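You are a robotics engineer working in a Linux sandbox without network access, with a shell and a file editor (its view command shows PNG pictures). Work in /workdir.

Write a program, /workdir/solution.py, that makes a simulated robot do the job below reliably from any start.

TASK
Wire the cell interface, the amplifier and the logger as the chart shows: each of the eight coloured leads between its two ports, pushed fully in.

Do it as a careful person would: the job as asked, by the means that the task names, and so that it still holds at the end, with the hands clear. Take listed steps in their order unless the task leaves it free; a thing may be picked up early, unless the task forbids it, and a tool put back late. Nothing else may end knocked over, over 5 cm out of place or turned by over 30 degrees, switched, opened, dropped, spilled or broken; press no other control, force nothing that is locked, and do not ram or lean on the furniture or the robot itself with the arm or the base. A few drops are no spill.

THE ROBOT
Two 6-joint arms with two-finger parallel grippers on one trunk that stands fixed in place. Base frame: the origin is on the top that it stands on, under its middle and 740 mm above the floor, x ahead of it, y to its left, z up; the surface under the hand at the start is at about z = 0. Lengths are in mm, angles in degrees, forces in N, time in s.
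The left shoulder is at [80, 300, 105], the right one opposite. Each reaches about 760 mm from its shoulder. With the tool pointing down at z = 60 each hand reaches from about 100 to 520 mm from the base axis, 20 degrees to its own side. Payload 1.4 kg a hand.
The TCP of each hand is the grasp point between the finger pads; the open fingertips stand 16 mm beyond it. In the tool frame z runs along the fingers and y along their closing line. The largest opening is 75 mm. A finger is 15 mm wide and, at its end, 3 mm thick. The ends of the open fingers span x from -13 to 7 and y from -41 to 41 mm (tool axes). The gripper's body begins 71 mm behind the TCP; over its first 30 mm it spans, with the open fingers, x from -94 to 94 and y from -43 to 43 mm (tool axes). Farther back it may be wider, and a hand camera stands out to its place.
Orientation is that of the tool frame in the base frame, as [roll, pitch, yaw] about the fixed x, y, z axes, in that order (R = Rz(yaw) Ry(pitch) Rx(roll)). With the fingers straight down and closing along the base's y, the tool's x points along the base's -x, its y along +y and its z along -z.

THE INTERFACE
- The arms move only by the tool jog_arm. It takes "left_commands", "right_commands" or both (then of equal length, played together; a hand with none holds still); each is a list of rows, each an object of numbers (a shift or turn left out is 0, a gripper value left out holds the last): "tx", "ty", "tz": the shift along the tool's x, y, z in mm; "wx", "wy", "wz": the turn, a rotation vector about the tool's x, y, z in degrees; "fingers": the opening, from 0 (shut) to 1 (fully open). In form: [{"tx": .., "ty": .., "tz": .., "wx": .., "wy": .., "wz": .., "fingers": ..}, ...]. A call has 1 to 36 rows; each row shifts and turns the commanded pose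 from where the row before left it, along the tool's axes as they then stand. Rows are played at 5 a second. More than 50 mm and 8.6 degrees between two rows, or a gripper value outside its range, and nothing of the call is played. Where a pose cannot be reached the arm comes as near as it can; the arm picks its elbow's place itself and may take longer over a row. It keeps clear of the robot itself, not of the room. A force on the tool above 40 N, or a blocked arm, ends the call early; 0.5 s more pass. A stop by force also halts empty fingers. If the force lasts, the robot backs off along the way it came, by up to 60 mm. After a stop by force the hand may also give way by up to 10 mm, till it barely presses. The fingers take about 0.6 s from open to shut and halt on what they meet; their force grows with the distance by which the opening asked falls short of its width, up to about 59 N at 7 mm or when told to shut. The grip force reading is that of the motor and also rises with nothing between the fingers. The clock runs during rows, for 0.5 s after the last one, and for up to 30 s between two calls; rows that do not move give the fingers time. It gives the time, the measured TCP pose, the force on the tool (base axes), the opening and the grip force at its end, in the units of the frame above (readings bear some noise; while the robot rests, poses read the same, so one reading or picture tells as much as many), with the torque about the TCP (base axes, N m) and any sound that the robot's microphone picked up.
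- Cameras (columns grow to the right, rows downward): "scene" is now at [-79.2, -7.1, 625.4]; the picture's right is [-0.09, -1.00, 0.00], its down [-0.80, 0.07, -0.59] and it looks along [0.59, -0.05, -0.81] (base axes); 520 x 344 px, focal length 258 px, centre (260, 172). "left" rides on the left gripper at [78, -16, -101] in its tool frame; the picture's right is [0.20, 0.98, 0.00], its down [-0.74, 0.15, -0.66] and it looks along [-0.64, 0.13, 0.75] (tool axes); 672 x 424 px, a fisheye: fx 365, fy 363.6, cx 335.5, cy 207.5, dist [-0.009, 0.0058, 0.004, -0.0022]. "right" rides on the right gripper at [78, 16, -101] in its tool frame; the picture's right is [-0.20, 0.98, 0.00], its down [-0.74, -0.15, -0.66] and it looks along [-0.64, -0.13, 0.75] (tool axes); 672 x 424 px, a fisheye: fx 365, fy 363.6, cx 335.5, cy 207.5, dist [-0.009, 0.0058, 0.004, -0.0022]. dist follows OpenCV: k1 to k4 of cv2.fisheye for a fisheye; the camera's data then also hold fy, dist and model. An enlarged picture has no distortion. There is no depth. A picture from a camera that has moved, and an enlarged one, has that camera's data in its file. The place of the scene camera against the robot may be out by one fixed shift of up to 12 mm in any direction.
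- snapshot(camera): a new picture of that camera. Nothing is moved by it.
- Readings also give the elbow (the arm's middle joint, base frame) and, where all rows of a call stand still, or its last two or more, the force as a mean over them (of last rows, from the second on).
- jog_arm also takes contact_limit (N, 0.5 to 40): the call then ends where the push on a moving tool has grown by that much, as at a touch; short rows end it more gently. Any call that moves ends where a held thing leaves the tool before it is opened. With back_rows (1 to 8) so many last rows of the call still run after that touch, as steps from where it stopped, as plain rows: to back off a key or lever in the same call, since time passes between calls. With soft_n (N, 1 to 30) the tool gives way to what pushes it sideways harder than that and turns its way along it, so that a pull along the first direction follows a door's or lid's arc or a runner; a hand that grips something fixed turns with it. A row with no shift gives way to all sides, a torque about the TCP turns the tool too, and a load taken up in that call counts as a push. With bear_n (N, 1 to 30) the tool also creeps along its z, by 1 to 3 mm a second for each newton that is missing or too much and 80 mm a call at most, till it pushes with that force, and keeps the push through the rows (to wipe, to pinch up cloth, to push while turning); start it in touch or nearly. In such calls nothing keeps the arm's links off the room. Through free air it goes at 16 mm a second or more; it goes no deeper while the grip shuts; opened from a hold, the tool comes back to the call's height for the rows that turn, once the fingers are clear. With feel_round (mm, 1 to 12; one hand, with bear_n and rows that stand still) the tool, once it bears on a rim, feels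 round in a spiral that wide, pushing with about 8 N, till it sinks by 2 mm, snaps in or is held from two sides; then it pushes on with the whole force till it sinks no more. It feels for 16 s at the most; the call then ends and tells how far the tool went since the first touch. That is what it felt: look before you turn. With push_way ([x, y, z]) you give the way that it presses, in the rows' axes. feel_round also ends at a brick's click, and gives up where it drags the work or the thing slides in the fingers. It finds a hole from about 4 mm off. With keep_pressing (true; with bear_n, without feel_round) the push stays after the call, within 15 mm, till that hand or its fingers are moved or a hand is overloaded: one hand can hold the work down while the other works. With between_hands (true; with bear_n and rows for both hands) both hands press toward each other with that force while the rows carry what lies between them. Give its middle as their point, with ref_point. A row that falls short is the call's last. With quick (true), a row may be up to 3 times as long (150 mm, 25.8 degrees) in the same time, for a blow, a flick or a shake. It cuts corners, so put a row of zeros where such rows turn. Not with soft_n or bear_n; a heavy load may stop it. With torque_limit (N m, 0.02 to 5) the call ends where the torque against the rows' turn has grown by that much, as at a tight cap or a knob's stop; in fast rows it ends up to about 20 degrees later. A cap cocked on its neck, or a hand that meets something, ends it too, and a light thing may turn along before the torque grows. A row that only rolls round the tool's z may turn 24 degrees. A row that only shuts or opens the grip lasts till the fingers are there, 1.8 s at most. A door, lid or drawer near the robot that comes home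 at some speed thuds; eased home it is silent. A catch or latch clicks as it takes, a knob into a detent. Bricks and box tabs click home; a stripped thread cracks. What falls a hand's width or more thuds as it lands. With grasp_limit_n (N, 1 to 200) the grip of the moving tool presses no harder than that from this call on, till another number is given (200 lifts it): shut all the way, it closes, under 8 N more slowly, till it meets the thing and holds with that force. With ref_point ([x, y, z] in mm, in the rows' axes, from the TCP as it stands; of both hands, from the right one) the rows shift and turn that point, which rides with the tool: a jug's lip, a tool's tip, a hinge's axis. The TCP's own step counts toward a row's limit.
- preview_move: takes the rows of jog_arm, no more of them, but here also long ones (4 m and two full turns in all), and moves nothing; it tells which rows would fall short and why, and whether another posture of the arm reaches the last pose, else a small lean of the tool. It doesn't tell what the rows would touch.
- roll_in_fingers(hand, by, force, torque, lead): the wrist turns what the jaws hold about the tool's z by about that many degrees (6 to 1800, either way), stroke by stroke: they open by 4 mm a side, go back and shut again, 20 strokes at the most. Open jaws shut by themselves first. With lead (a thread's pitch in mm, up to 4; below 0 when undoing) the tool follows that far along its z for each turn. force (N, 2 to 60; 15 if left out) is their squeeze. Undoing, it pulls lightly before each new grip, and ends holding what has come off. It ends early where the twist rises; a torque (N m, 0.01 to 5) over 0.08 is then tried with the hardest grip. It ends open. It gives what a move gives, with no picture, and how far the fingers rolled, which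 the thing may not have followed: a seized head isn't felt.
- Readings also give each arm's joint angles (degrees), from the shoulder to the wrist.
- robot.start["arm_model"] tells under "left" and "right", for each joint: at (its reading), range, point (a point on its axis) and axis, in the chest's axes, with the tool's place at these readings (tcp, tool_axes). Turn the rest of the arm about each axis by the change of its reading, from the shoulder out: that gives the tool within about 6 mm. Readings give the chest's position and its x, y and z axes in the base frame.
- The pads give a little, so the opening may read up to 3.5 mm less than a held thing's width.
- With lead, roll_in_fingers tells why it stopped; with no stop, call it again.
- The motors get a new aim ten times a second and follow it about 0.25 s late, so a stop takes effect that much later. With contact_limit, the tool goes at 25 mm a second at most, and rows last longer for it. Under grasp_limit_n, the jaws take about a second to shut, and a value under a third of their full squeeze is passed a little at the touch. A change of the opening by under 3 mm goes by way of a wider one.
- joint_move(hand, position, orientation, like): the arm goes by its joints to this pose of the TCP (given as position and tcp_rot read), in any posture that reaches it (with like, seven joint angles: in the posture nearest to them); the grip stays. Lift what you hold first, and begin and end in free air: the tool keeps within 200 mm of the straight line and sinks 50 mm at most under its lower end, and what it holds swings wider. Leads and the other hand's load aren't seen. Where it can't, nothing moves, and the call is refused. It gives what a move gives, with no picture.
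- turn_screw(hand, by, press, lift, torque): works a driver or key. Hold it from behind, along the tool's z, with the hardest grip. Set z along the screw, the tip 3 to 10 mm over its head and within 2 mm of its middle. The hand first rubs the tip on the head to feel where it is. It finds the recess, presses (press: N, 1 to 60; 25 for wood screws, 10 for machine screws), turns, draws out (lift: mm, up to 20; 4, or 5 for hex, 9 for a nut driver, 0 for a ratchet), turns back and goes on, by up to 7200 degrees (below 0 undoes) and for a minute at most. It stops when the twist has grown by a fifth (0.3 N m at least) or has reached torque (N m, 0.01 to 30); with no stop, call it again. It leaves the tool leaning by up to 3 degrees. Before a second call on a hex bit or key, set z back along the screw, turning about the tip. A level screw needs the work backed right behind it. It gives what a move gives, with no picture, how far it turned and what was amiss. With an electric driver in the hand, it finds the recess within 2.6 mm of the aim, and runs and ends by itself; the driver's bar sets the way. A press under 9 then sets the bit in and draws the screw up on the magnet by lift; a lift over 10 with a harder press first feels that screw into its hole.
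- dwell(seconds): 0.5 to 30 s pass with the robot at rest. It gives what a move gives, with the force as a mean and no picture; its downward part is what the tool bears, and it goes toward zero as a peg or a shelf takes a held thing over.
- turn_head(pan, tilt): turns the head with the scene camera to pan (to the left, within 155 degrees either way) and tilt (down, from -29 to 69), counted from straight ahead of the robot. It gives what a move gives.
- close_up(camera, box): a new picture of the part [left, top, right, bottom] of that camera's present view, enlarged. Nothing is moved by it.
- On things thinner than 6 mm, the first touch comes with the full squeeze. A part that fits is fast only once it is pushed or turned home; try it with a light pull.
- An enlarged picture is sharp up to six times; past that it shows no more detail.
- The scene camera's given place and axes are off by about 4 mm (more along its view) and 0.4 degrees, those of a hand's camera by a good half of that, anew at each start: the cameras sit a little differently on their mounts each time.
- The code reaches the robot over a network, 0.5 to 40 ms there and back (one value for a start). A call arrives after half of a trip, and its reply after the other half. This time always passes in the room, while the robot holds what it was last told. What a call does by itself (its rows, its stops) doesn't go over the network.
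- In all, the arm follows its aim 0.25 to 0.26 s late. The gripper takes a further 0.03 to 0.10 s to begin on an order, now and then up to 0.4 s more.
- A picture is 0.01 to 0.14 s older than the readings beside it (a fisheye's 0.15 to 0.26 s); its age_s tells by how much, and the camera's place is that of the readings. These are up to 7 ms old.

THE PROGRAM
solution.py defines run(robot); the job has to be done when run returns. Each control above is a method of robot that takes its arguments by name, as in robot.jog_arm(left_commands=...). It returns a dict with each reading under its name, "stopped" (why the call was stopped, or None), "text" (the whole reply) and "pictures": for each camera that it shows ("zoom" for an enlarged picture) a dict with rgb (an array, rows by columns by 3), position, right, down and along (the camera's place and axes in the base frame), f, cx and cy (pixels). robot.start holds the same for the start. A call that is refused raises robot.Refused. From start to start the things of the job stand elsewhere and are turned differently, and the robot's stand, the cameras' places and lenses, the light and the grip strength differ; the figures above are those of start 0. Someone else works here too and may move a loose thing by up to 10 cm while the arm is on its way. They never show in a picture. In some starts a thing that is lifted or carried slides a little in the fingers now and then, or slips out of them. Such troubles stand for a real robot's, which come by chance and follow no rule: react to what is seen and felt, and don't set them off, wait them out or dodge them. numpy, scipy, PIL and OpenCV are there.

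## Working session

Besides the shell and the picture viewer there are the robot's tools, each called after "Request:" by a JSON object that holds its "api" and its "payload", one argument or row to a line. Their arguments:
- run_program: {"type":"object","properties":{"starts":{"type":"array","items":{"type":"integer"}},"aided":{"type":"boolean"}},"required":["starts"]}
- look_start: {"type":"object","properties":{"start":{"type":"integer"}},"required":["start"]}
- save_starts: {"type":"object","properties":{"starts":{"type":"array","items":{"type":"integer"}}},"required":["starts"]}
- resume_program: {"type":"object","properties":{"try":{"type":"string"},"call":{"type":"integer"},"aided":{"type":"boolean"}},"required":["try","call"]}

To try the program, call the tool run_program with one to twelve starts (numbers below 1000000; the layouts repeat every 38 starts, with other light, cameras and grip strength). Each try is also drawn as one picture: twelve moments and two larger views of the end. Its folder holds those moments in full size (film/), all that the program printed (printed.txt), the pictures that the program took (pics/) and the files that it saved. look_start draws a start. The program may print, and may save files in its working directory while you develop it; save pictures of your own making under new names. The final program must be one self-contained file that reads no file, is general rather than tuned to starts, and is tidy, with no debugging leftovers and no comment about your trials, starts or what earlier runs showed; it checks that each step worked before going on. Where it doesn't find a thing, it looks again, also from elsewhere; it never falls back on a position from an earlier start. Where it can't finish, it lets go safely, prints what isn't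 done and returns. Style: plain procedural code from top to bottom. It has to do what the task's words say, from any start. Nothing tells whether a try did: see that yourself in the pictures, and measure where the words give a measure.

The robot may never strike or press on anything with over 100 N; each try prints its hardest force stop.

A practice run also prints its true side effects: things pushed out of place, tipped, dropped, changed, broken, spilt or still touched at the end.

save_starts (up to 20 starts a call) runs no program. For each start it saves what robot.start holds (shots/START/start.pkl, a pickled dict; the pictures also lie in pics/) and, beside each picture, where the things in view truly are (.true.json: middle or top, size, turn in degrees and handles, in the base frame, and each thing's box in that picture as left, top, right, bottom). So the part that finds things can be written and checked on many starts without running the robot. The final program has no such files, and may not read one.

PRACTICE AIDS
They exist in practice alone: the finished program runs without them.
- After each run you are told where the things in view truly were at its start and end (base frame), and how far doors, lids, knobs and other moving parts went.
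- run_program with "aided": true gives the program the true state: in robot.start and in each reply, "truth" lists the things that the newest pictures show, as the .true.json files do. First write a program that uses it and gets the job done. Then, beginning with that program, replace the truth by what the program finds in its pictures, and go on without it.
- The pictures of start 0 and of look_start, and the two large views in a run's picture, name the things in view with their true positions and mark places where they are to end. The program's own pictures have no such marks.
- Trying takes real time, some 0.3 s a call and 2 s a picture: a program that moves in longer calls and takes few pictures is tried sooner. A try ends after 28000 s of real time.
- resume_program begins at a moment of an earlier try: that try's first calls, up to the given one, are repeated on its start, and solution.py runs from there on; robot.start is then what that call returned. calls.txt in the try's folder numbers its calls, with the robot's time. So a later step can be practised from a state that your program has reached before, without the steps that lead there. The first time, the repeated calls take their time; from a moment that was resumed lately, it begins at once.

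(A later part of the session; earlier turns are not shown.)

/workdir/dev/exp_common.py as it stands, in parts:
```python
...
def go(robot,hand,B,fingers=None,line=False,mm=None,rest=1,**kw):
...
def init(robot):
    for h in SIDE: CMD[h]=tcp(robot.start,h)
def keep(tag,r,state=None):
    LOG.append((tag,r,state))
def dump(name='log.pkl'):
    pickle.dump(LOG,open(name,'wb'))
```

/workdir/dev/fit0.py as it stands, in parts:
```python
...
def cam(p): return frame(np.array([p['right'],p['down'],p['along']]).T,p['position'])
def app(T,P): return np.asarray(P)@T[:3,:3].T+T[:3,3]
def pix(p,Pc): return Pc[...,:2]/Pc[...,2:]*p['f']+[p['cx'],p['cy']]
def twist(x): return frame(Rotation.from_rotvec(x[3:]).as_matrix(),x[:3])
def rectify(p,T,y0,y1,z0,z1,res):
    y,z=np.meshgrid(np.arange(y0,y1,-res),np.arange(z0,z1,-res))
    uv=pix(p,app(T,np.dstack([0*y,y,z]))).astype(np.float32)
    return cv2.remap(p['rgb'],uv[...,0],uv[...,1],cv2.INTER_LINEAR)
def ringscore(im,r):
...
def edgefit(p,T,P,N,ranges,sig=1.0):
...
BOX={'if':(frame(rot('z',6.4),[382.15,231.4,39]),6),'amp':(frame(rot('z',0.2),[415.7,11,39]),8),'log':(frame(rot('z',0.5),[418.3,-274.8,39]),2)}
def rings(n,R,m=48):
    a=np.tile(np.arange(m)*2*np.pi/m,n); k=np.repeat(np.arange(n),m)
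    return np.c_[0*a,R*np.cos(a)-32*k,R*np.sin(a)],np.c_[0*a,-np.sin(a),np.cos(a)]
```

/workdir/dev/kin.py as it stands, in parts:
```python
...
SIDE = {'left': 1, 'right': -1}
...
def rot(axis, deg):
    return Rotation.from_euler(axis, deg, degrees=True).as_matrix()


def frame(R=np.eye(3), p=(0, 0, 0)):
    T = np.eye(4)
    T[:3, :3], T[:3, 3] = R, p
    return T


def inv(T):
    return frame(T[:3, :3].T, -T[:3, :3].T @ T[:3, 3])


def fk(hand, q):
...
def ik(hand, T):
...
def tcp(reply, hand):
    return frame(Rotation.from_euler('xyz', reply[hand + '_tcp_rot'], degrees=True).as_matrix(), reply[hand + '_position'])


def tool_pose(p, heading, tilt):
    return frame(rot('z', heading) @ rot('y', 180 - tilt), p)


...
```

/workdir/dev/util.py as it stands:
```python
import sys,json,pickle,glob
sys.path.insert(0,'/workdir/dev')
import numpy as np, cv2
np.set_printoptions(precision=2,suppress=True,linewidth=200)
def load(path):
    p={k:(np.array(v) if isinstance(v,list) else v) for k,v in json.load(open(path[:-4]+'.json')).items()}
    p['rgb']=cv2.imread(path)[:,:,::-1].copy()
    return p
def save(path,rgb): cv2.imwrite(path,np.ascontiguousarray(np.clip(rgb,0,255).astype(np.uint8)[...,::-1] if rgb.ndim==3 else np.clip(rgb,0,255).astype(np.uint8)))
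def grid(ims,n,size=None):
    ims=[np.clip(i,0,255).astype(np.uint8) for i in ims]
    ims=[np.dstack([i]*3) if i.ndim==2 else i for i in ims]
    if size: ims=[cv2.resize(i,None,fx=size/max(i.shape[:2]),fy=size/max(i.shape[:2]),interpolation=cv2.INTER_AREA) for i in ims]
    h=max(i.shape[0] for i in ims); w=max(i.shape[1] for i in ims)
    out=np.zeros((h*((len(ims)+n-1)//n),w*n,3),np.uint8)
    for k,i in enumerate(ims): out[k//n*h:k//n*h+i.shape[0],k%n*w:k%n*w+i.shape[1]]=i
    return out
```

View /workdir/tmp/a.png

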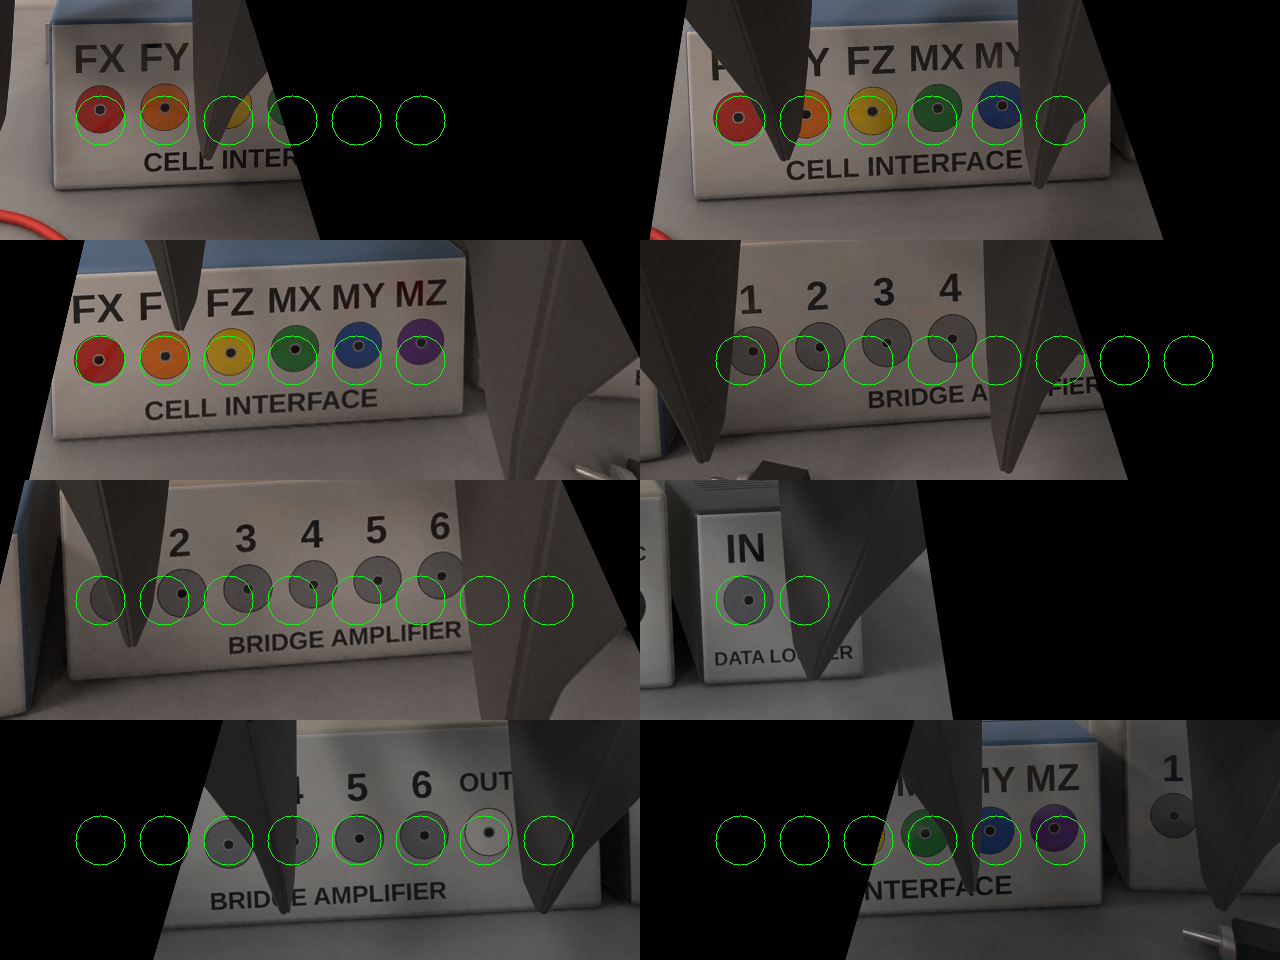

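```bash
cd /workdir; cat >> dev/fit0.py <<'EOF'
def coarse(p,T,n,R=12.0):
    res=0.5; y0,z0=50,45
    im=rectify(p,T,y0,-32*n-20,z0,-45,res)
    S=np.max([ringscore(im,r/res) for r in (R-1,R,R+1)],0)
    mx=cv2.dilate(S,np.ones((21,21)))
    v,u=np.nonzero((S==mx)&(S>0.45))
    c=np.c_[y0-u*res,z0-v*res]; sc=S[v,u]
    if len(c)==0: return None,0
    best=None
    for a in c:
        k=np.round(-a[0]/32)
        if k<0 or k>=n: continue
        d=a-[-32*k,0]
        kk=np.round(-(c[:,0]-d[0])/32); e=np.linalg.norm(c-d-np.c_[-32*kk,0*kk],axis=1)
        ok=(kk>=0)&(kk<n)&(e<3+2.5*abs(kk-k))
        s=sc[ok].sum()
        if best is None or s>best[0]: best=(s,kk[ok],c[ok])
    if best is None: return None,0
    _,kk,c=best
    uv=pix(p,app(T,np.c_[0*kk,c])); P=np.c_[0*kk,-32*kk,0*kk]
    C=inv(T)[:3,3]
    from scipy.optimize import least_squares
    x=least_squares(lambda x:np.r_[(pix(p,app(T@twist(x),P))-uv).ravel()/1.5,x[:3]/10,x[3:]/0.06],np.zeros(6)).x
    return T@twist(x),len(kk)
EOF
cat > tmp/t.py <<'EOF'
import sys; sys.path.insert(0,'dev')
from fit0 import *
L=pickle.load(open('runs/006_start0/log.pkl','rb'))
ims=[];out=[]
for k in range(24):
    h,p,s=L[k]
    for b,(B,n) in BOX.items():
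        T0=inv(cam(p))@B
        T,m=coarse(p,T0,n)
        if m<2: continue
        P,N=rings(n,12.0); P2,N2=rings(n,2.2,16)
        T,good,med,sd,r,ok=edgefit(p,T,P,N,(6,4,3,2))
        T,good,med,sd,r,ok=edgefit(p,T,np.r_[P,P2],np.r_[N,N2],(3,2,2))
        isr=(np.arange(len(ok))<len(P))[ok]
        Ct=B@inv(T); E=Ct@inv(cam(p)); tp=tcp(s,h)[:3,3]
        print(k,h,b,m,good,'%.2f'%med,'ring %.2f hole %.2f'%(np.median(r[isr]),np.median(r[~isr])),np.degrees(sd[3:]),'q',ik(h,tcp(s,h)).round(),'dtcp',app(E,tp)-tp,'rot',Rotation.from_matrix(E[:3,:3]).as_rotvec(degrees=True))
        out.append((k,h,b,T,sd,good))
        im=rectify(p,T,50,-270,60,-60,0.5)
        for j in range(n): cv2.circle(im,(100+64*j,120),24,(0,255,0),1)
        ims.append(im)
save('tmp/a.png',grid(ims,3,500))
pickle.dump(out,open('tmp/pnp.pkl','wb'))
EOF
python3 tmp/t.py
```

```text
0 left if 2 154 0.16 ring -0.06 hole 0.08 [0.09 0.28 0.15] q [-15.  -8. 125.  39.  -6. -14.] dtcp [ 4.82  1.96 -6.35] rot [ 0.05  1.91 -2.67]
1 left if 3 138 0.22 ring -0.06 hole -0.17 [0.11 0.27 0.18] q [-16.  -5. 127.  34. -10. -21.] dtcp [ 5.04  2.52 -5.52] rot [ 0.31  1.32 -2.15]
2 left if 4 224 0.29 ring -0.10 hole 0.36 [0.14 0.17 0.12] q [-14.  -3. 107.  64.   3.   8.] dtcp [ 5.26  0.58 -4.7 ] rot [-0.26  1.61 -1.93]
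3 left if 5 269 0.21 ring -0.11 hole 0.13 [0.05 0.2  0.07] q [-31.  -2. 117.  45. -10. -27.] dtcp [ 4.9   4.62 -6.22] rot [ 1.08  1.44 -2.41]
4 left if 4 235 0.24 ring -0.12 hole -0.04 [0.03 0.22 0.06] q [-31.   2. 118.  37. -17. -35.] dtcp [ 3.48  4.6  -6.74] rot [ 1.29  1.42 -2.63]
5 left if 7 88 0.76 ring 0.07 hole 0.28 [0.22 0.37 0.18] q [-29.   2. 100.  65.  -0.  -7.] dtcp [  6.24   9.23 -15.59] rot [-3.38 -1.18 -4.  ]
6 left if 3 172 0.16 ring -0.05 hole 0.14 [0.1  0.27 0.18] q [-46.  11. 102.  50. -15. -41.] dtcp [ 5.86  7.88 -7.89] rot [ 2.01  1.43 -2.32]
7 left if 3 154 0.19 ring -0.07 hole 0.05 [0.07 0.29 0.17] q [-45.  16. 103.  44. -21. -49.] dtcp [ 5.02  8.31 -7.78] rot [ 2.46  1.59 -2.29]
8 left if 3 166 0.10 ring -0.03 hole 0.37 [0.22 0.19 0.22] q [-44.  15.  85.  67.  -4. -21.] dtcp [ 7.39  5.22 -6.56] rot [ 1.51  1.8  -2.08]
8 left amp 3 163 0.15 ring -0.05 hole 0.38 [0.2  0.27 0.22] q [-44.  15.  85.  67.  -4. -21.] dtcp [ 8.22  8.04 -9.16] rot [ 1.04  0.95 -2.54]
9 left amp 4 243 0.14 ring -0.07 hole 0.14 [0.09 0.28 0.17] q [-56.  29.  78.  59. -17. -51.] dtcp [  7.93  11.   -10.34] rot [ 2.69  0.63 -2.06]
10 left amp 3 212 0.13 ring -0.07 hole 0.02 [0.07 0.31 0.19] q [-55.  33.  78.  57. -24. -59.] dtcp [ 7.23 11.62 -9.71] rot [ 2.73  0.84 -2.17]
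11 left amp 5 321 0.18 ring -0.07 hole 0.23 [0.07 0.18 0.08] q [-54.  33.  60.  75.  -6. -31.] dtcp [ 8.38  9.44 -9.82] rot [ 2.12  0.61 -2.17]
12 right amp 2 106 0.19 ring 0.03 hole 0.27 [0.18 0.41 0.32] q [ 16.  -8. 125.  39.   6.  14.] dtcp [5.17 2.25 1.07] rot [ 2.61  1.35 -1.34]
14 right amp 4 189 0.41 ring 0.04 hole 0.42 [0.12 0.24 0.14] q [ 14.  -3. 108.  60.  -1.  -5.] dtcp [ 0.98  3.55 -0.16] rot [ 1.76 -0.5  -1.96]
14 right log 2 103 0.12 ring -0.04 hole 0.53 [0.43 0.31 0.42] q [ 14.  -3. 108.  60.  -1.  -5.] dtcp [ 5.32  0.86 -2.22] rot [ 2.62 -0.31 -0.82]
15 right amp 5 216 0.30 ring -0.03 hole 0.35 [0.05 0.3  0.1 ] q [ 34.   2. 115.  41.  14.  31.] dtcp [ 1.55  2.64 -3.78] rot [ 1.96 -0.91 -1.59]
16 right amp 3 186 0.18 ring -0.05 hole 0.10 [0.05 0.29 0.1 ] q [ 34.   7. 116.  34.  20.  39.] dtcp [ 3.59  0.85 -3.17] rot [ 2.49 -0.41 -0.24]
17 right amp 7 335 0.27 ring -0.02 hole 0.33 [0.04 0.16 0.04] q [32.  6. 99. 61.  3. 12.] dtcp [ 0.88  1.43 -3.48] rot [ 1.89 -0.21 -1.48]
18 right amp 4 246 0.16 ring -0.08 hole 0.29 [0.05 0.26 0.08] q [48. 17. 99. 47. 18. 44.] dtcp [ 2.23 -0.55 -4.98] rot [ 1.91 -0.07 -1.07]
19 right amp 3 223 0.18 ring -0.07 hole 0.10 [0.04 0.25 0.07] q [46. 22. 97. 44. 24. 52.] dtcp [ 3.28  0.23 -4.51] rot [ 2.09  0.03 -0.93]
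20 right if 2 92 0.07 ring -0.01 hole 0.55 [0.27 0.35 0.3 ] q [45. 20. 81. 65.  6. 25.] dtcp [ 1.17 -0.71 -2.92] rot [ 1.61  1.45 -1.28]
20 right amp 5 269 0.15 ring -0.06 hole 0.55 [0.09 0.18 0.1 ] q [45. 20. 81. 65.  6. 25.] dtcp [ 0.01  1.   -4.68] rot [ 1.63  0.19 -1.33]
21 right if 3 162 0.11 ring -0.05 hole 0.18 [0.13 0.28 0.23] q [56. 36. 70. 60. 20. 53.] dtcp [ 1.58 -2.8  -5.45] rot [ 1.72  1.24 -0.99]
23 right if 5 249 0.15 ring -0.02 hole 0.47 [0.1  0.17 0.11] q [54. 42. 48. 78.  8. 33.] dtcp [ 0.32 -1.82 -4.29] rot [ 1.28  1.36 -1.52]
23 right amp 2 104 0.13 ring -0.04 hole 0.06 [0.31 0.32 0.35] q [54. 42. 48. 78.  8. 33.] dtcp [ 0.38  0.28 -6.13] rot [ 1.16  0.43 -1.62]
```

View /workdir/tmp/a.png

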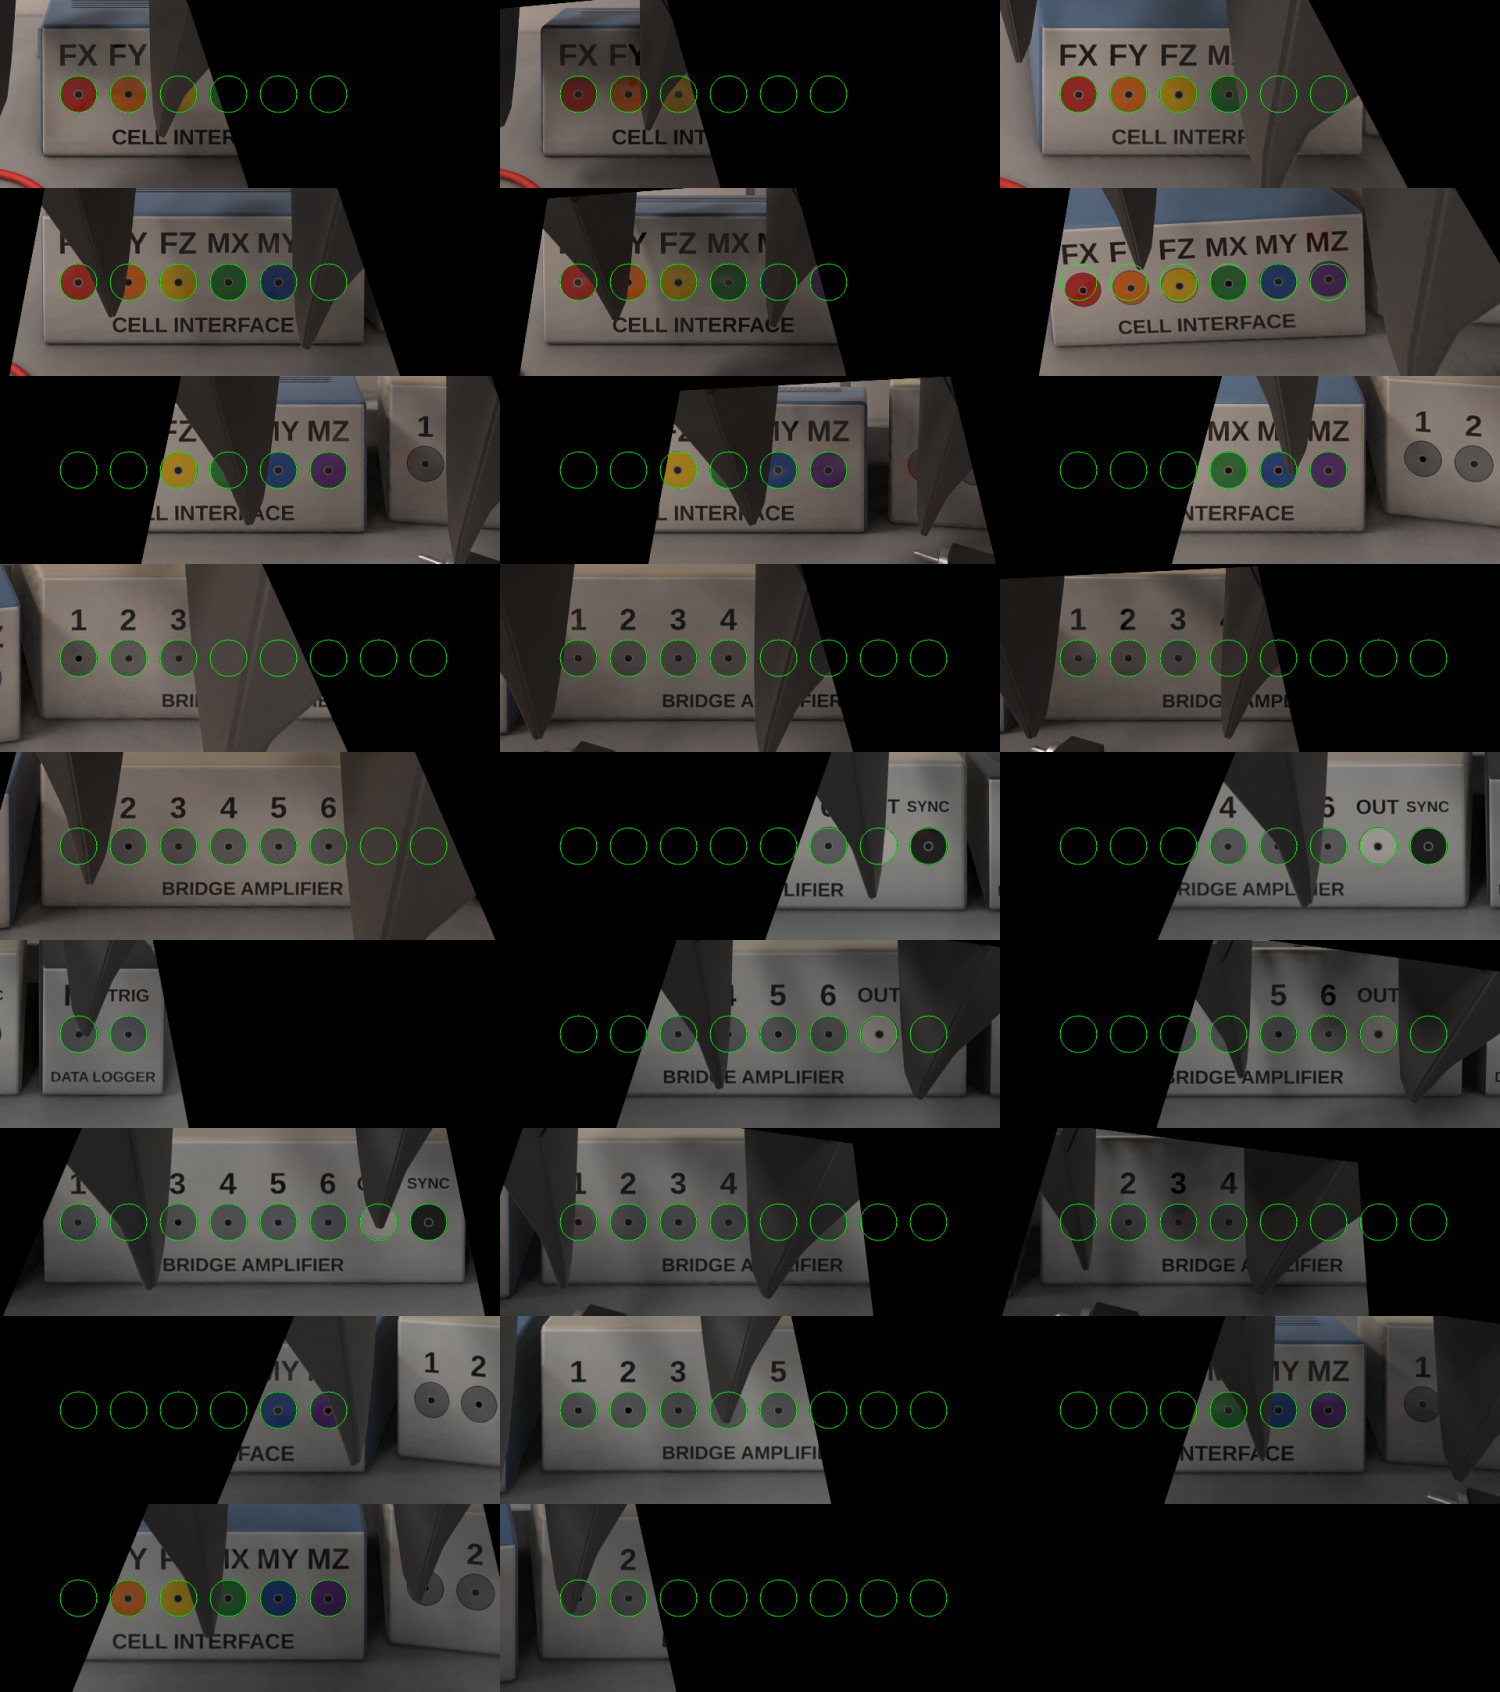

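```bash
cd /workdir; cat > tmp/t.py <<'EOF'
import sys; sys.path.insert(0,'dev')
from fit0 import *
from scipy.optimize import least_squares
L=pickle.load(open('runs/006_start0/log.pkl','rb'))
obs=[o for o in pickle.load(open('tmp/pnp.pkl','rb')) if o[0]!=5 and o[5]>120 or o[2]=='log']
names=list(BOX)
def model(x,mode):
    res=[]
    for k,h,b,T,sd,good in obs:
        _,p,s=L[k]
        i=names.index(b); bx=x[3*i:3*i+3]
        B=frame(rot('z',bx[2]),[bx[0],bx[1],x[9]])@BOX[b][0]@np.eye(4)
        B=frame(rot('z',bx[2])@BOX[b][0][:3,:3],BOX[b][0][:3,3]+[bx[0],bx[1],x[9]])
        a=x[11:31] if h=='left' else x[31:51]
        R=tcp(s,h); q=ik(h,R)
        dq=a[:6].copy()
        if 'g' in mode:
            r=np.hypot(*(R[:2,3]-[60,300*SIDE[h]]))
            dq[1]+=a[12]*(r-400)/400; dq[2]+=a[13]*np.sin(np.radians(q[1]+q[2]-14))
            dq[3]+=a[14]*np.sin(np.radians(q[1]+q[2]+q[3]));dq[4]+=a[15]*np.sin(np.radians(q[4]))
        if 's' in mode: dq+=a[14:20]*(q-[0,20,100,50,0,0])/57
        C=fk(h,q+dq)@inv(fk(h,q))@cam(p)@twist(np.r_[a[6:9],np.radians(a[9:12])])
        T2=T.copy(); T2[:3,3]*=1+x[10]/100
        tp=R[:3,3]
        E=(B@inv(T2))@inv(C)
        res.append(np.r_[app(E,tp)-tp,Rotation.from_matrix(E[:3,:3]).as_rotvec(degrees=True)])
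    return np.array(res)
for mode in ('','g','s'):
    pa=np.r_[[2]*6,[2.5]*3,[.3]*3,[1]*8]
    prior=np.r_[[10,10,3]*3,3,2,pa,pa]
    x=least_squares(lambda x:np.r_[(model(x,mode)/[.5,.5,.5,.15,.25,.15]).ravel(),x/prior],np.zeros(51)).x
    r=model(x,mode)
    print(mode,'rms',r.std(0),'\n box',x[:11],'\n L',x[11:31],'\n R',x[31:51])
    if mode=='':
        for o,e in zip(obs,r): print(o[:3],e)
EOF
python3 tmp/t.py
```

```text
 rms [0.59 0.63 0.94 0.34 0.39 0.29] 
 box [-5.82  9.69  1.13 -2.37  6.71  1.13 -1.65  4.83  0.56 -1.88  0.95] 
 L [ 1.24  1.65 -1.15  2.59  0.58  2.23  4.66 -3.85  3.52 -1.12 -0.56 -0.6   0.   -0.   -0.   -0.   -0.   -0.    0.    0.  ] 
 R [ 0.13  0.55 -0.99  0.25 -1.45  0.82 -2.23 -5.83  2.64 -0.44  0.35  0.41  0.    0.    0.    0.    0.    0.    0.    0.  ]
(0, 'left', 'if') [ 0.16 -0.24 -0.21 -0.54  0.04 -0.34]
(1, 'left', 'if') [ 1.11 -0.21  1.06 -0.56 -0.62  0.18]
(2, 'left', 'if') [-0.73 -0.15  0.55  0.2  -0.38  0.26]
(3, 'left', 'if') [-0.39  0.06  0.2  -0.21 -0.21 -0.11]
(4, 'left', 'if') [-0.96 -0.56  0.39 -0.41 -0.33 -0.32]
(6, 'left', 'if') [-0.05  0.78 -0.26  0.04  0.12 -0.04]
(7, 'left', 'if') [ 0.16  0.53  0.29  0.09  0.17 -0.02]
(8, 'left', 'if') [ 0.52 -0.33  1.05  0.43  0.3   0.12]
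(8, 'left', 'amp') [-0.17  1.04 -1.53 -0.05 -0.54 -0.34]
(9, 'left', 'amp') [ 0.17 -0.03 -1.03  0.29 -0.33  0.18]
(10, 'left', 'amp') [ 0.6  -0.12 -0.19 -0.04 -0.25  0.06]
(11, 'left', 'amp') [-0.32 -0.12 -0.28  0.59 -0.54  0.01]
(14, 'right', 'amp') [ 0.03  1.16  2.89 -0.43 -0.36 -0.58]
(14, 'right', 'log') [ 0.   -0.01  0.74  0.42 -0.19 -0.  ]
(15, 'right', 'amp') [-0.65  0.65 -0.82 -0.02 -0.96 -0.49]
(16, 'right', 'amp') [ 1.2  -0.52 -0.    0.56 -0.32  0.78]
(17, 'right', 'amp') [-0.1  -0.5  -0.05 -0.19 -0.5  -0.1 ]
(18, 'right', 'amp') [-0.08 -1.66 -1.26  0.08 -0.42  0.13]
(19, 'right', 'amp') [ 0.62 -0.07 -0.53  0.28 -0.16  0.21]
(20, 'right', 'amp') [-1.28  0.15 -0.64 -0.29 -0.38  0.09]
(21, 'right', 'if') [ 0.2  -0.66 -0.91  0.01  0.72  0.31]
(23, 'right', 'if') [-0.01  0.75  0.6  -0.5   0.62 -0.06]
g rms [0.52 0.42 0.88 0.25 0.36 0.27] 
 box [-10.16   6.72   0.71  -8.62   4.49   0.71 -10.26   5.4    0.09   1.17   0.22] 
 L [ 0.37  0.7  -0.42  2.32  0.26  1.84  3.99 -0.1   3.22 -0.72 -0.57 -0.61  1.62  0.76 -1.28  0.29  0.    0.   -0.    0.  ] 
 R [ 0.63 -0.93  0.76  0.21 -0.87  1.73 -0.71 -3.52  3.15 -0.31  0.45  0.47  2.32  0.16 -0.56 -0.62  0.    0.    0.    0.  ]
s rms [0.47 0.46 0.87 0.25 0.37 0.25] 
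 box [-10.96   6.57   0.99  -8.72   7.43   1.1   -8.36  11.04   0.19   1.44  -1.01] 
 L [ 0.22  0.49  0.72  1.35  0.43  1.59  3.99  0.12  2.99 -0.62 -0.39 -0.46 -0.    0.   -0.73  0.25 -0.72  0.02  0.63 -0.61] 
 R [ 1.67 -0.43  0.6  -0.95 -1.35  2.24 -1.28 -2.53  2.94 -0.11 -0.04  0.08  0.    0.   -1.12  0.69 -0.12  0.68  0.16 -1.44]
```

```bash
cd /workdir; cat >> dev/exp_common.py <<'EOF'
def camT(p): return frame(np.array([p['right'],p['down'],p['along']]).T,p['position'])
def mount(robot,h): return inv(tcp(robot.start,h))@camT(robot.start['pictures'][h])
def zoom_at(robot,h,state,P,half):
    C=tcp(state,h)@mount(robot,h)
    d=(inv(C)@np.r_[P,1])[:3]
    th=np.arctan2(np.hypot(d[0],d[1]),d[2]); u=d[:2]/np.hypot(d[0],d[1])*th*365+[335.5,207.5]
    box=[int(max(0,u[0]-half)),int(max(0,u[1]-half)),int(min(672,u[0]+half)),int(min(424,u[1]+half))]
    return robot.close_up(camera=h,box=box)['pictures']['zoom']
EOF
cat > dev/e3.py <<'EOF'
def run(robot):
    init(robot)
    go(robot,'right',tool_pose([280,-300,150],0,10))
    go(robot,'left',tool_pose([280,300,150],0,20))
    s=go(robot,'right',tool_pose([280,-60,80],0,0),fingers=0.19)
    keep('own',zoom_at(robot,'right',s,[280,-60,80],100),s)
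    s=go(robot,'left',tool_pose([280,250,130],-90,30))
    s=go(robot,'left',tool_pose([300,90,100],-90,50))
    keep('side',zoom_at(robot,'left',s,[300,-60,110],100),s)
    s=go(robot,'right',tool_pose([280,-60,80],90,0),fingers=0.19)
    keep('front',zoom_at(robot,'left',s,[280,-60,110],100),s)
    s=go(robot,'right',tool_pose([280,-300,150],0,10))
    s=go(robot,'left',tool_pose([280,250,130],-90,30))
    s=go(robot,'left',tool_pose([300,412,50],0,0))
    s=go(robot,'left',tool_pose([340,412,30],0,0))
    keep('top',zoom_at(robot,'left',s,[293,412,7],90),s)
    s=go(robot,'left',tool_pose([340,412,60],0,0))
    s=go(robot,'left',tool_pose([330,378,30],0,35))
    keep('side',zoom_at(robot,'left',s,[351,378,7],90),s)
    s=go(robot,'left',tool_pose([351,360,45],86,25))
    keep('behind',zoom_at(robot,'left',s,[351,378,7],90),s)
    dump()
EOF
cat dev/kin.py dev/exp_common.py dev/e3.py > solution.py
```

```text
(no output)
```

Request:
{"api": "run_program", "payload": {
  "starts": [0],
  "aided": true
}}

```text
start 0: the program ran to its end; ended at 30 s after 19 calls; force stops 0; side effects: none; picture: runs/007_start0/film.png
truly, at the start (base frame, mm): yellow lead middle [206.0, 156.0, 3.0]; yellow plug middle [223.0, 339.0, 7.0], turned -78.0 degrees; yellow plug middle [185.0, -25.0, 7.0], turned -112.0 degrees; purple lead middle [151.0, 73.0, 3.0]; purple plug middle [172.0, 256.0, 7.0], turned 147.0 degrees; purple plug middle [141.0, -110.0, 7.0], turned -177.0 degrees; white lead middle [290.0, 229.0, 3.0]; white plug middle [293.0, 412.0, 7.0], turned -70.0 degrees; white plug middle [286.0, 47.0, 7.0], turned -106.0 degrees; red lead middle [341.0, 196.0, 3.0]; red plug middle [351.0, 378.0, 7.0], turned -76.0 degrees; red plug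 middle [329.0, 14.0, 7.0], turned -113.0 degrees; green lead middle [174.0, -290.0, 3.0]; green plug middle [184.0, -107.0, 7.0], turned -72.0 degrees; green plug middle [163.0, -471.0, 7.0], turned -109.0 degrees; black lead middle [306.0, -171.0, 6.0]
truly, at the end (base frame, mm): yellow lead middle [206.0, 156.0, 3.0]; yellow plug middle [223.0, 339.0, 7.0], turned -78.0 degrees; yellow plug middle [185.0, -25.0, 7.0], turned -112.0 degrees; purple lead middle [151.0, 73.0, 3.0]; purple plug middle [172.0, 256.0, 7.0], turned 147.0 degrees; purple plug middle [141.0, -110.0, 7.0], turned -177.0 degrees; white lead middle [290.0, 229.0, 3.0]; white plug middle [293.0, 412.0, 7.0], turned -70.0 degrees; white plug middle [286.0, 47.0, 7.0], turned -106.0 degrees; red lead middle [341.0, 196.0, 3.0]; red plug middle [351.0, 378.0, 7.0], turned -76.0 degrees; red plug middle [329.0, 14.0, 7.0], turned -113.0 degrees; green lead middle [174.0, -290.0, 3.0]; green plug middle [184.0, -107.0, 7.0], turned -72.0 degrees; green plug middle [163.0, -471.0, 7.0], turned -109.0 degrees; black lead middle [306.0, -171.0, 6.0]
```

```bash
cd /workdir; cat > dev/showlog.py <<'EOF'
from util import *
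d=sorted(glob.glob('/workdir/runs/*'))[-1]
L=pickle.load(open(d+'/log.pkl','rb'))
n=int(sys.argv[1]) if len(sys.argv)>1 else 3
size=int(sys.argv[2]) if len(sys.argv)>2 else None
ims=[]
for t,p,s in L:
    im=p['rgb'].astype(float); im=np.clip(im*min(3,110/np.median(im)),0,255).astype(np.uint8)
    cv2.putText(im,str(t),(5,25),0,0.8,(255,255,0),2); ims.append(im)
save('/workdir/tmp/a.png',grid(ims,n,size))
EOF
python3 dev/showlog.py
```

```text
(no output)
```

View /workdir/tmp/a.png

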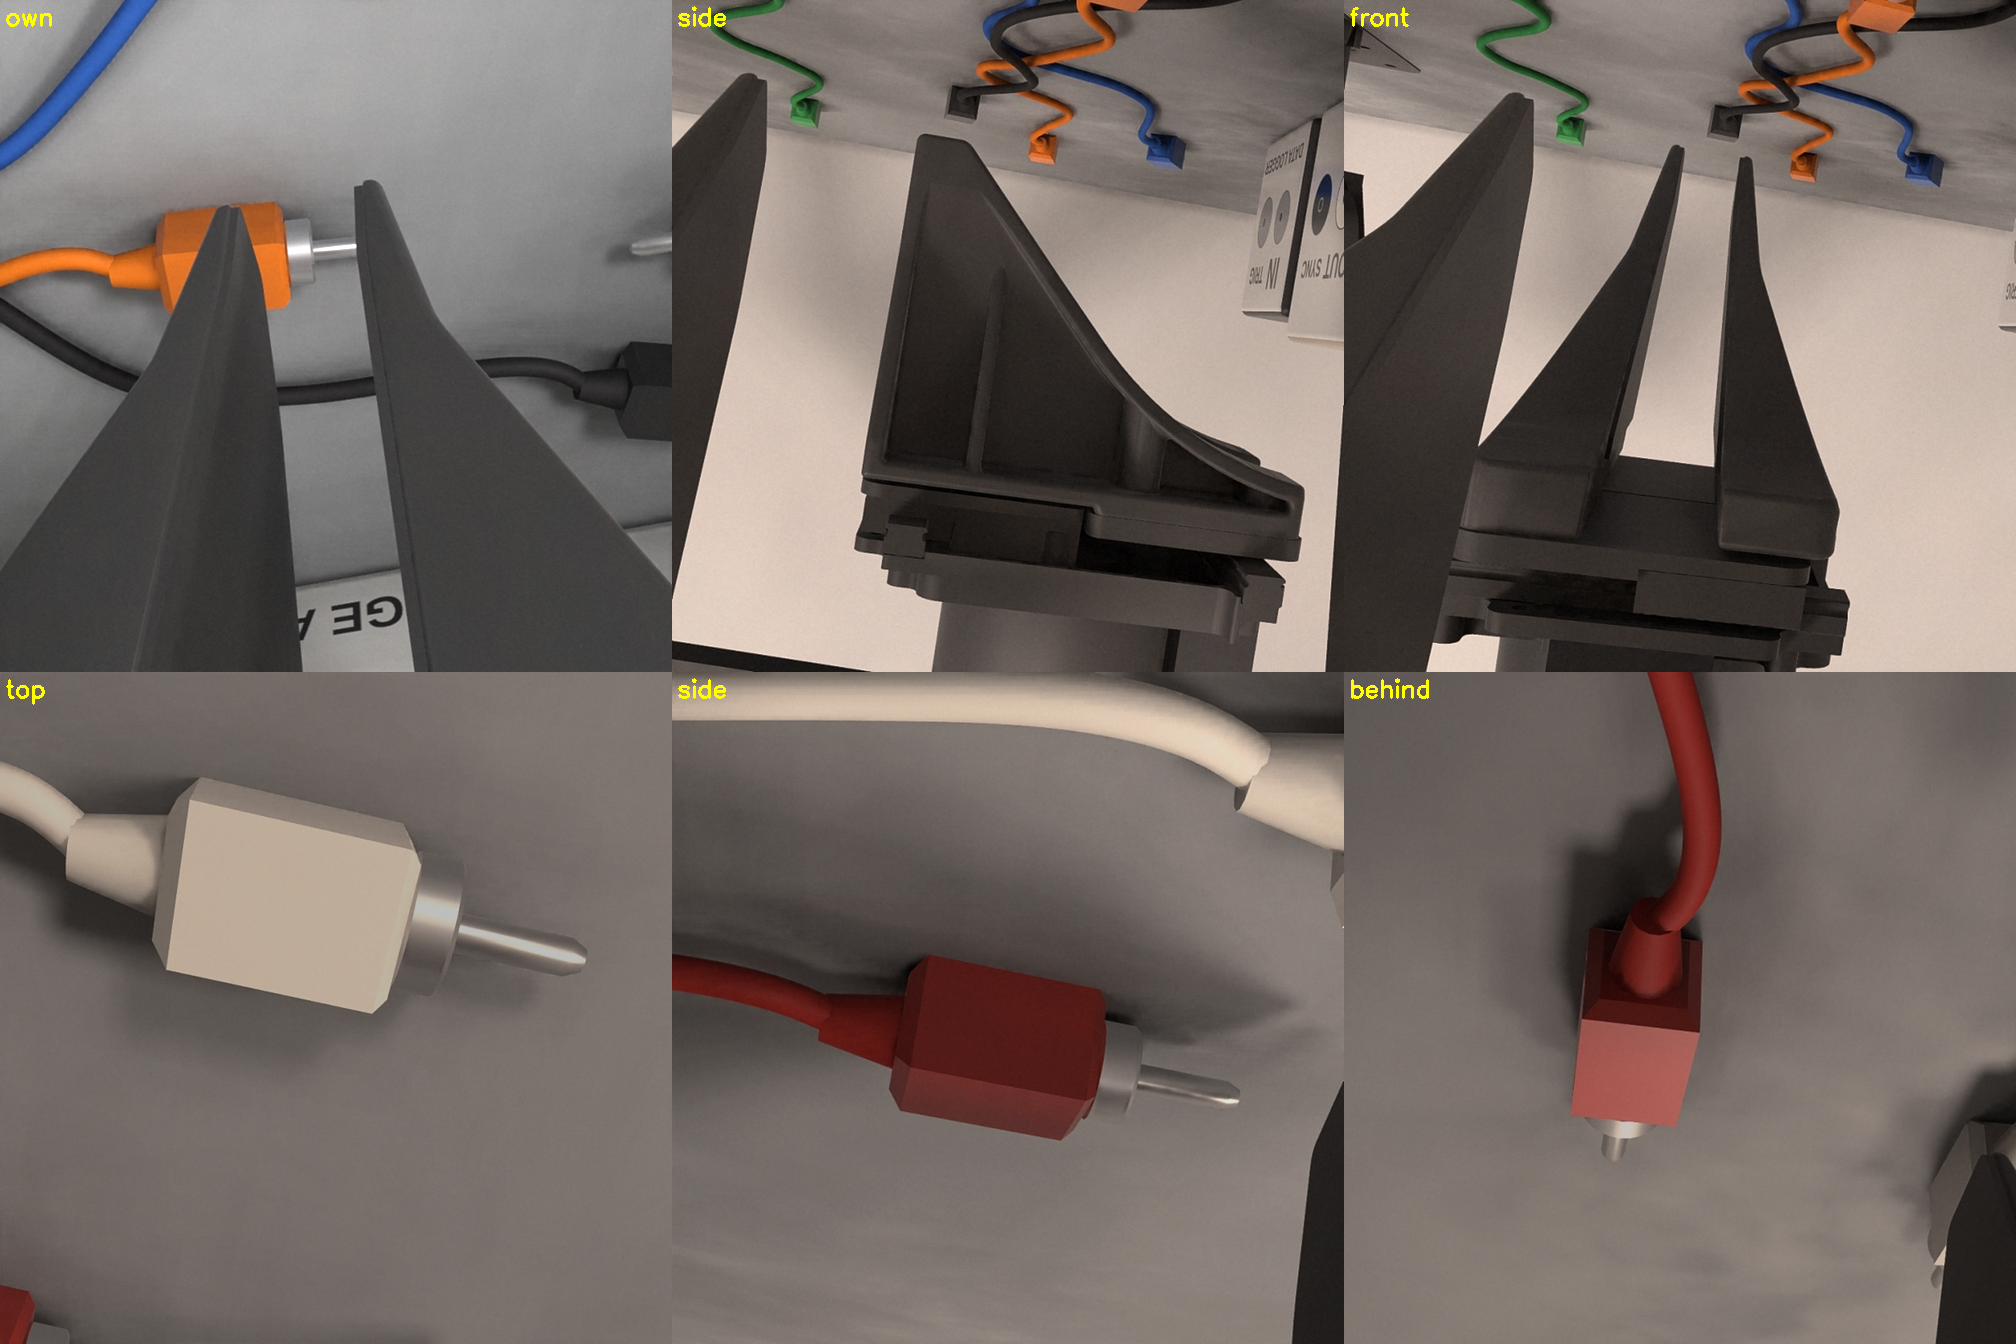

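```bash
cd /workdir; cat > tmp/t.py <<'EOF'
import sys; sys.path.insert(0,'dev')
from fit0 import *
from scipy.optimize import least_squares
L=pickle.load(open('runs/007_start0/log.pkl','rb'))
_,p,s=L[3]
uv=np.array([(190,798),(414,848),(373,1012),(167,969),(203,777),(405,823)])-[0,672]
T0=inv(cam(p))@frame(rot('z',90),[293,412,7])
def pts(l): return np.array([(-l,7,7),(l,7,7),(l,-7,7),(-l,-7,7),(-l,7,-7),(l,7,-7)])
r=least_squares(lambda x:(pix(p,app(T0@twist(x[:6]),pts(x[6])))-uv).ravel(),[0,0,0,0,0,0,9])
print(r.x,r.fun)
T=T0@twist(r.x[:6])
def plane(p,T,f,a,b,res):
    u,v=np.meshgrid(np.arange(*a,res),np.arange(*b,res))
    q=pix(p,app(T,f(u,v))).astype(np.float32)
    im=cv2.remap(p['rgb'],q[...,0],q[...,1],cv2.INTER_LINEAR)
    return im
# plane through the axis, facing the camera
c=inv(T)[:3,3]; n=np.array([0,c[1],c[2]]); n/=np.linalg.norm(n); e=np.cross(n,[1,0,0])
im=plane(p,T,lambda u,v:u[...,None]*[1,0,0]+v[...,None]*e,(-30,35),(-12,12),0.05)
print(c)
for x in range(-30,35,5):
    cv2.line(im,((x+30)*20,0),((x+30)*20,480),(0,255,0),1); cv2.putText(im,str(x),((x+30)*20+2,15),0,.5,(255,255,0))
for y in (-6,-4,-2,0,2,4,6): cv2.line(im,(0,(y+12)*20),(1300,(y+12)*20),(0,0,255),1)
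_,p,s=L[1]
T=inv(cam(p))@tcp(s,'right')
im2=plane(p,T,lambda u,v:np.dstack([-u,0*u+11,v]),(-30,110),(-70,35),0.2)
im2=np.clip(im2*2.0,0,255).astype(np.uint8)
for x in range(-30,110,10): cv2.line(im2,((x+30)*5,0),((x+30)*5,600),(0,255,0),1); cv2.putText(im2,str(-x),((x+30)*5+2,15),0,.4,(255,0,0))
for y in range(-70,35,10): cv2.line(im2,(0,(y+70)*5),(700,(y+70)*5),(0,255,0),1); cv2.putText(im2,str(y),(2,(y+70)*5-2),0,.4,(255,0,0))
save('tmp/a.png',grid([im,im2],1))
EOF
python3 tmp/t.py
```

```text
[-4.78  3.62 -0.86 -0.03 -0.06  0.02  9.98] [ 0.1  -0.04 -0.37  0.02  0.39  0.53  0.03 -0.43 -0.08  0.19 -0.05 -0.26]
[ -1.95  23.24 125.51]
```

View /workdir/tmp/a.png

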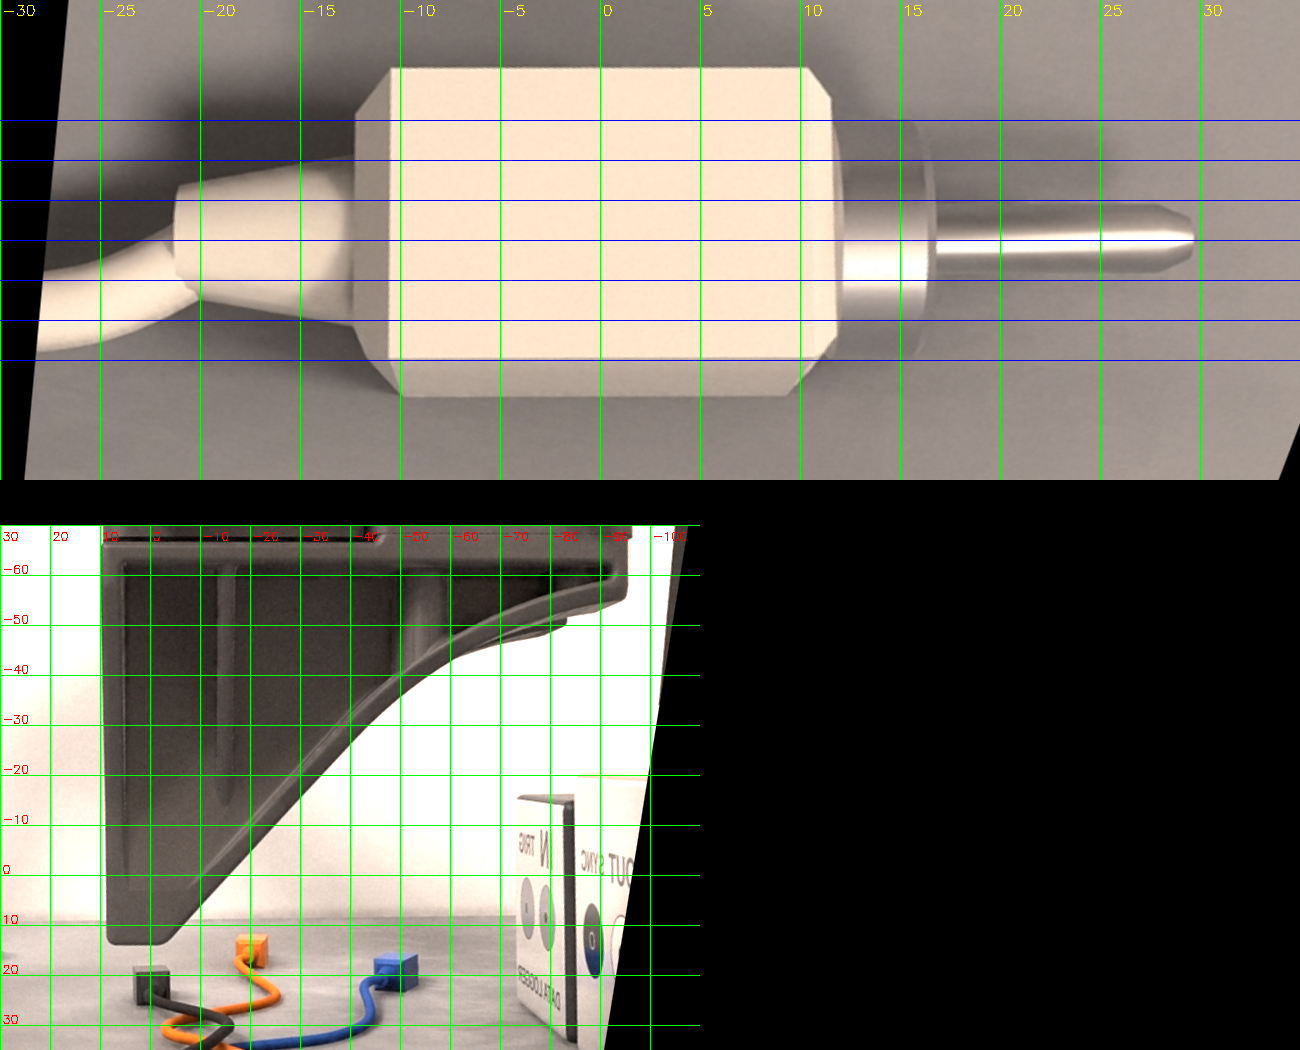

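```bash
cd /workdir; cat > tmp/t.py <<'EOF'
import sys; sys.path.insert(0,'dev')
from fit0 import *
ims=[]
for h in SIDE:
    acc=[]
    for i in range(38):
        p=pickle.load(open(f'shots/{i}/start.pkl','rb'))['pictures'][h]
        im=p['rgb'].astype(float); acc.append(im)
    for i in (0,1,2,3,4,10):
        im=acc[i][100:230,190:480]; im=im*110/np.median(im)
        im=cv2.resize(im,None,fx=1.7,fy=1.7,interpolation=cv2.INTER_CUBIC)
        for x in range(0,500,34): im[:,x:x+1]=(0,255,0)
        for y in range(0,221,34): im[y:y+1]=(0,255,0)
        ims.append(im)
save('tmp/a.png',grid(ims,3))
EOF
python3 tmp/t.py
```

```text
(no output)
```

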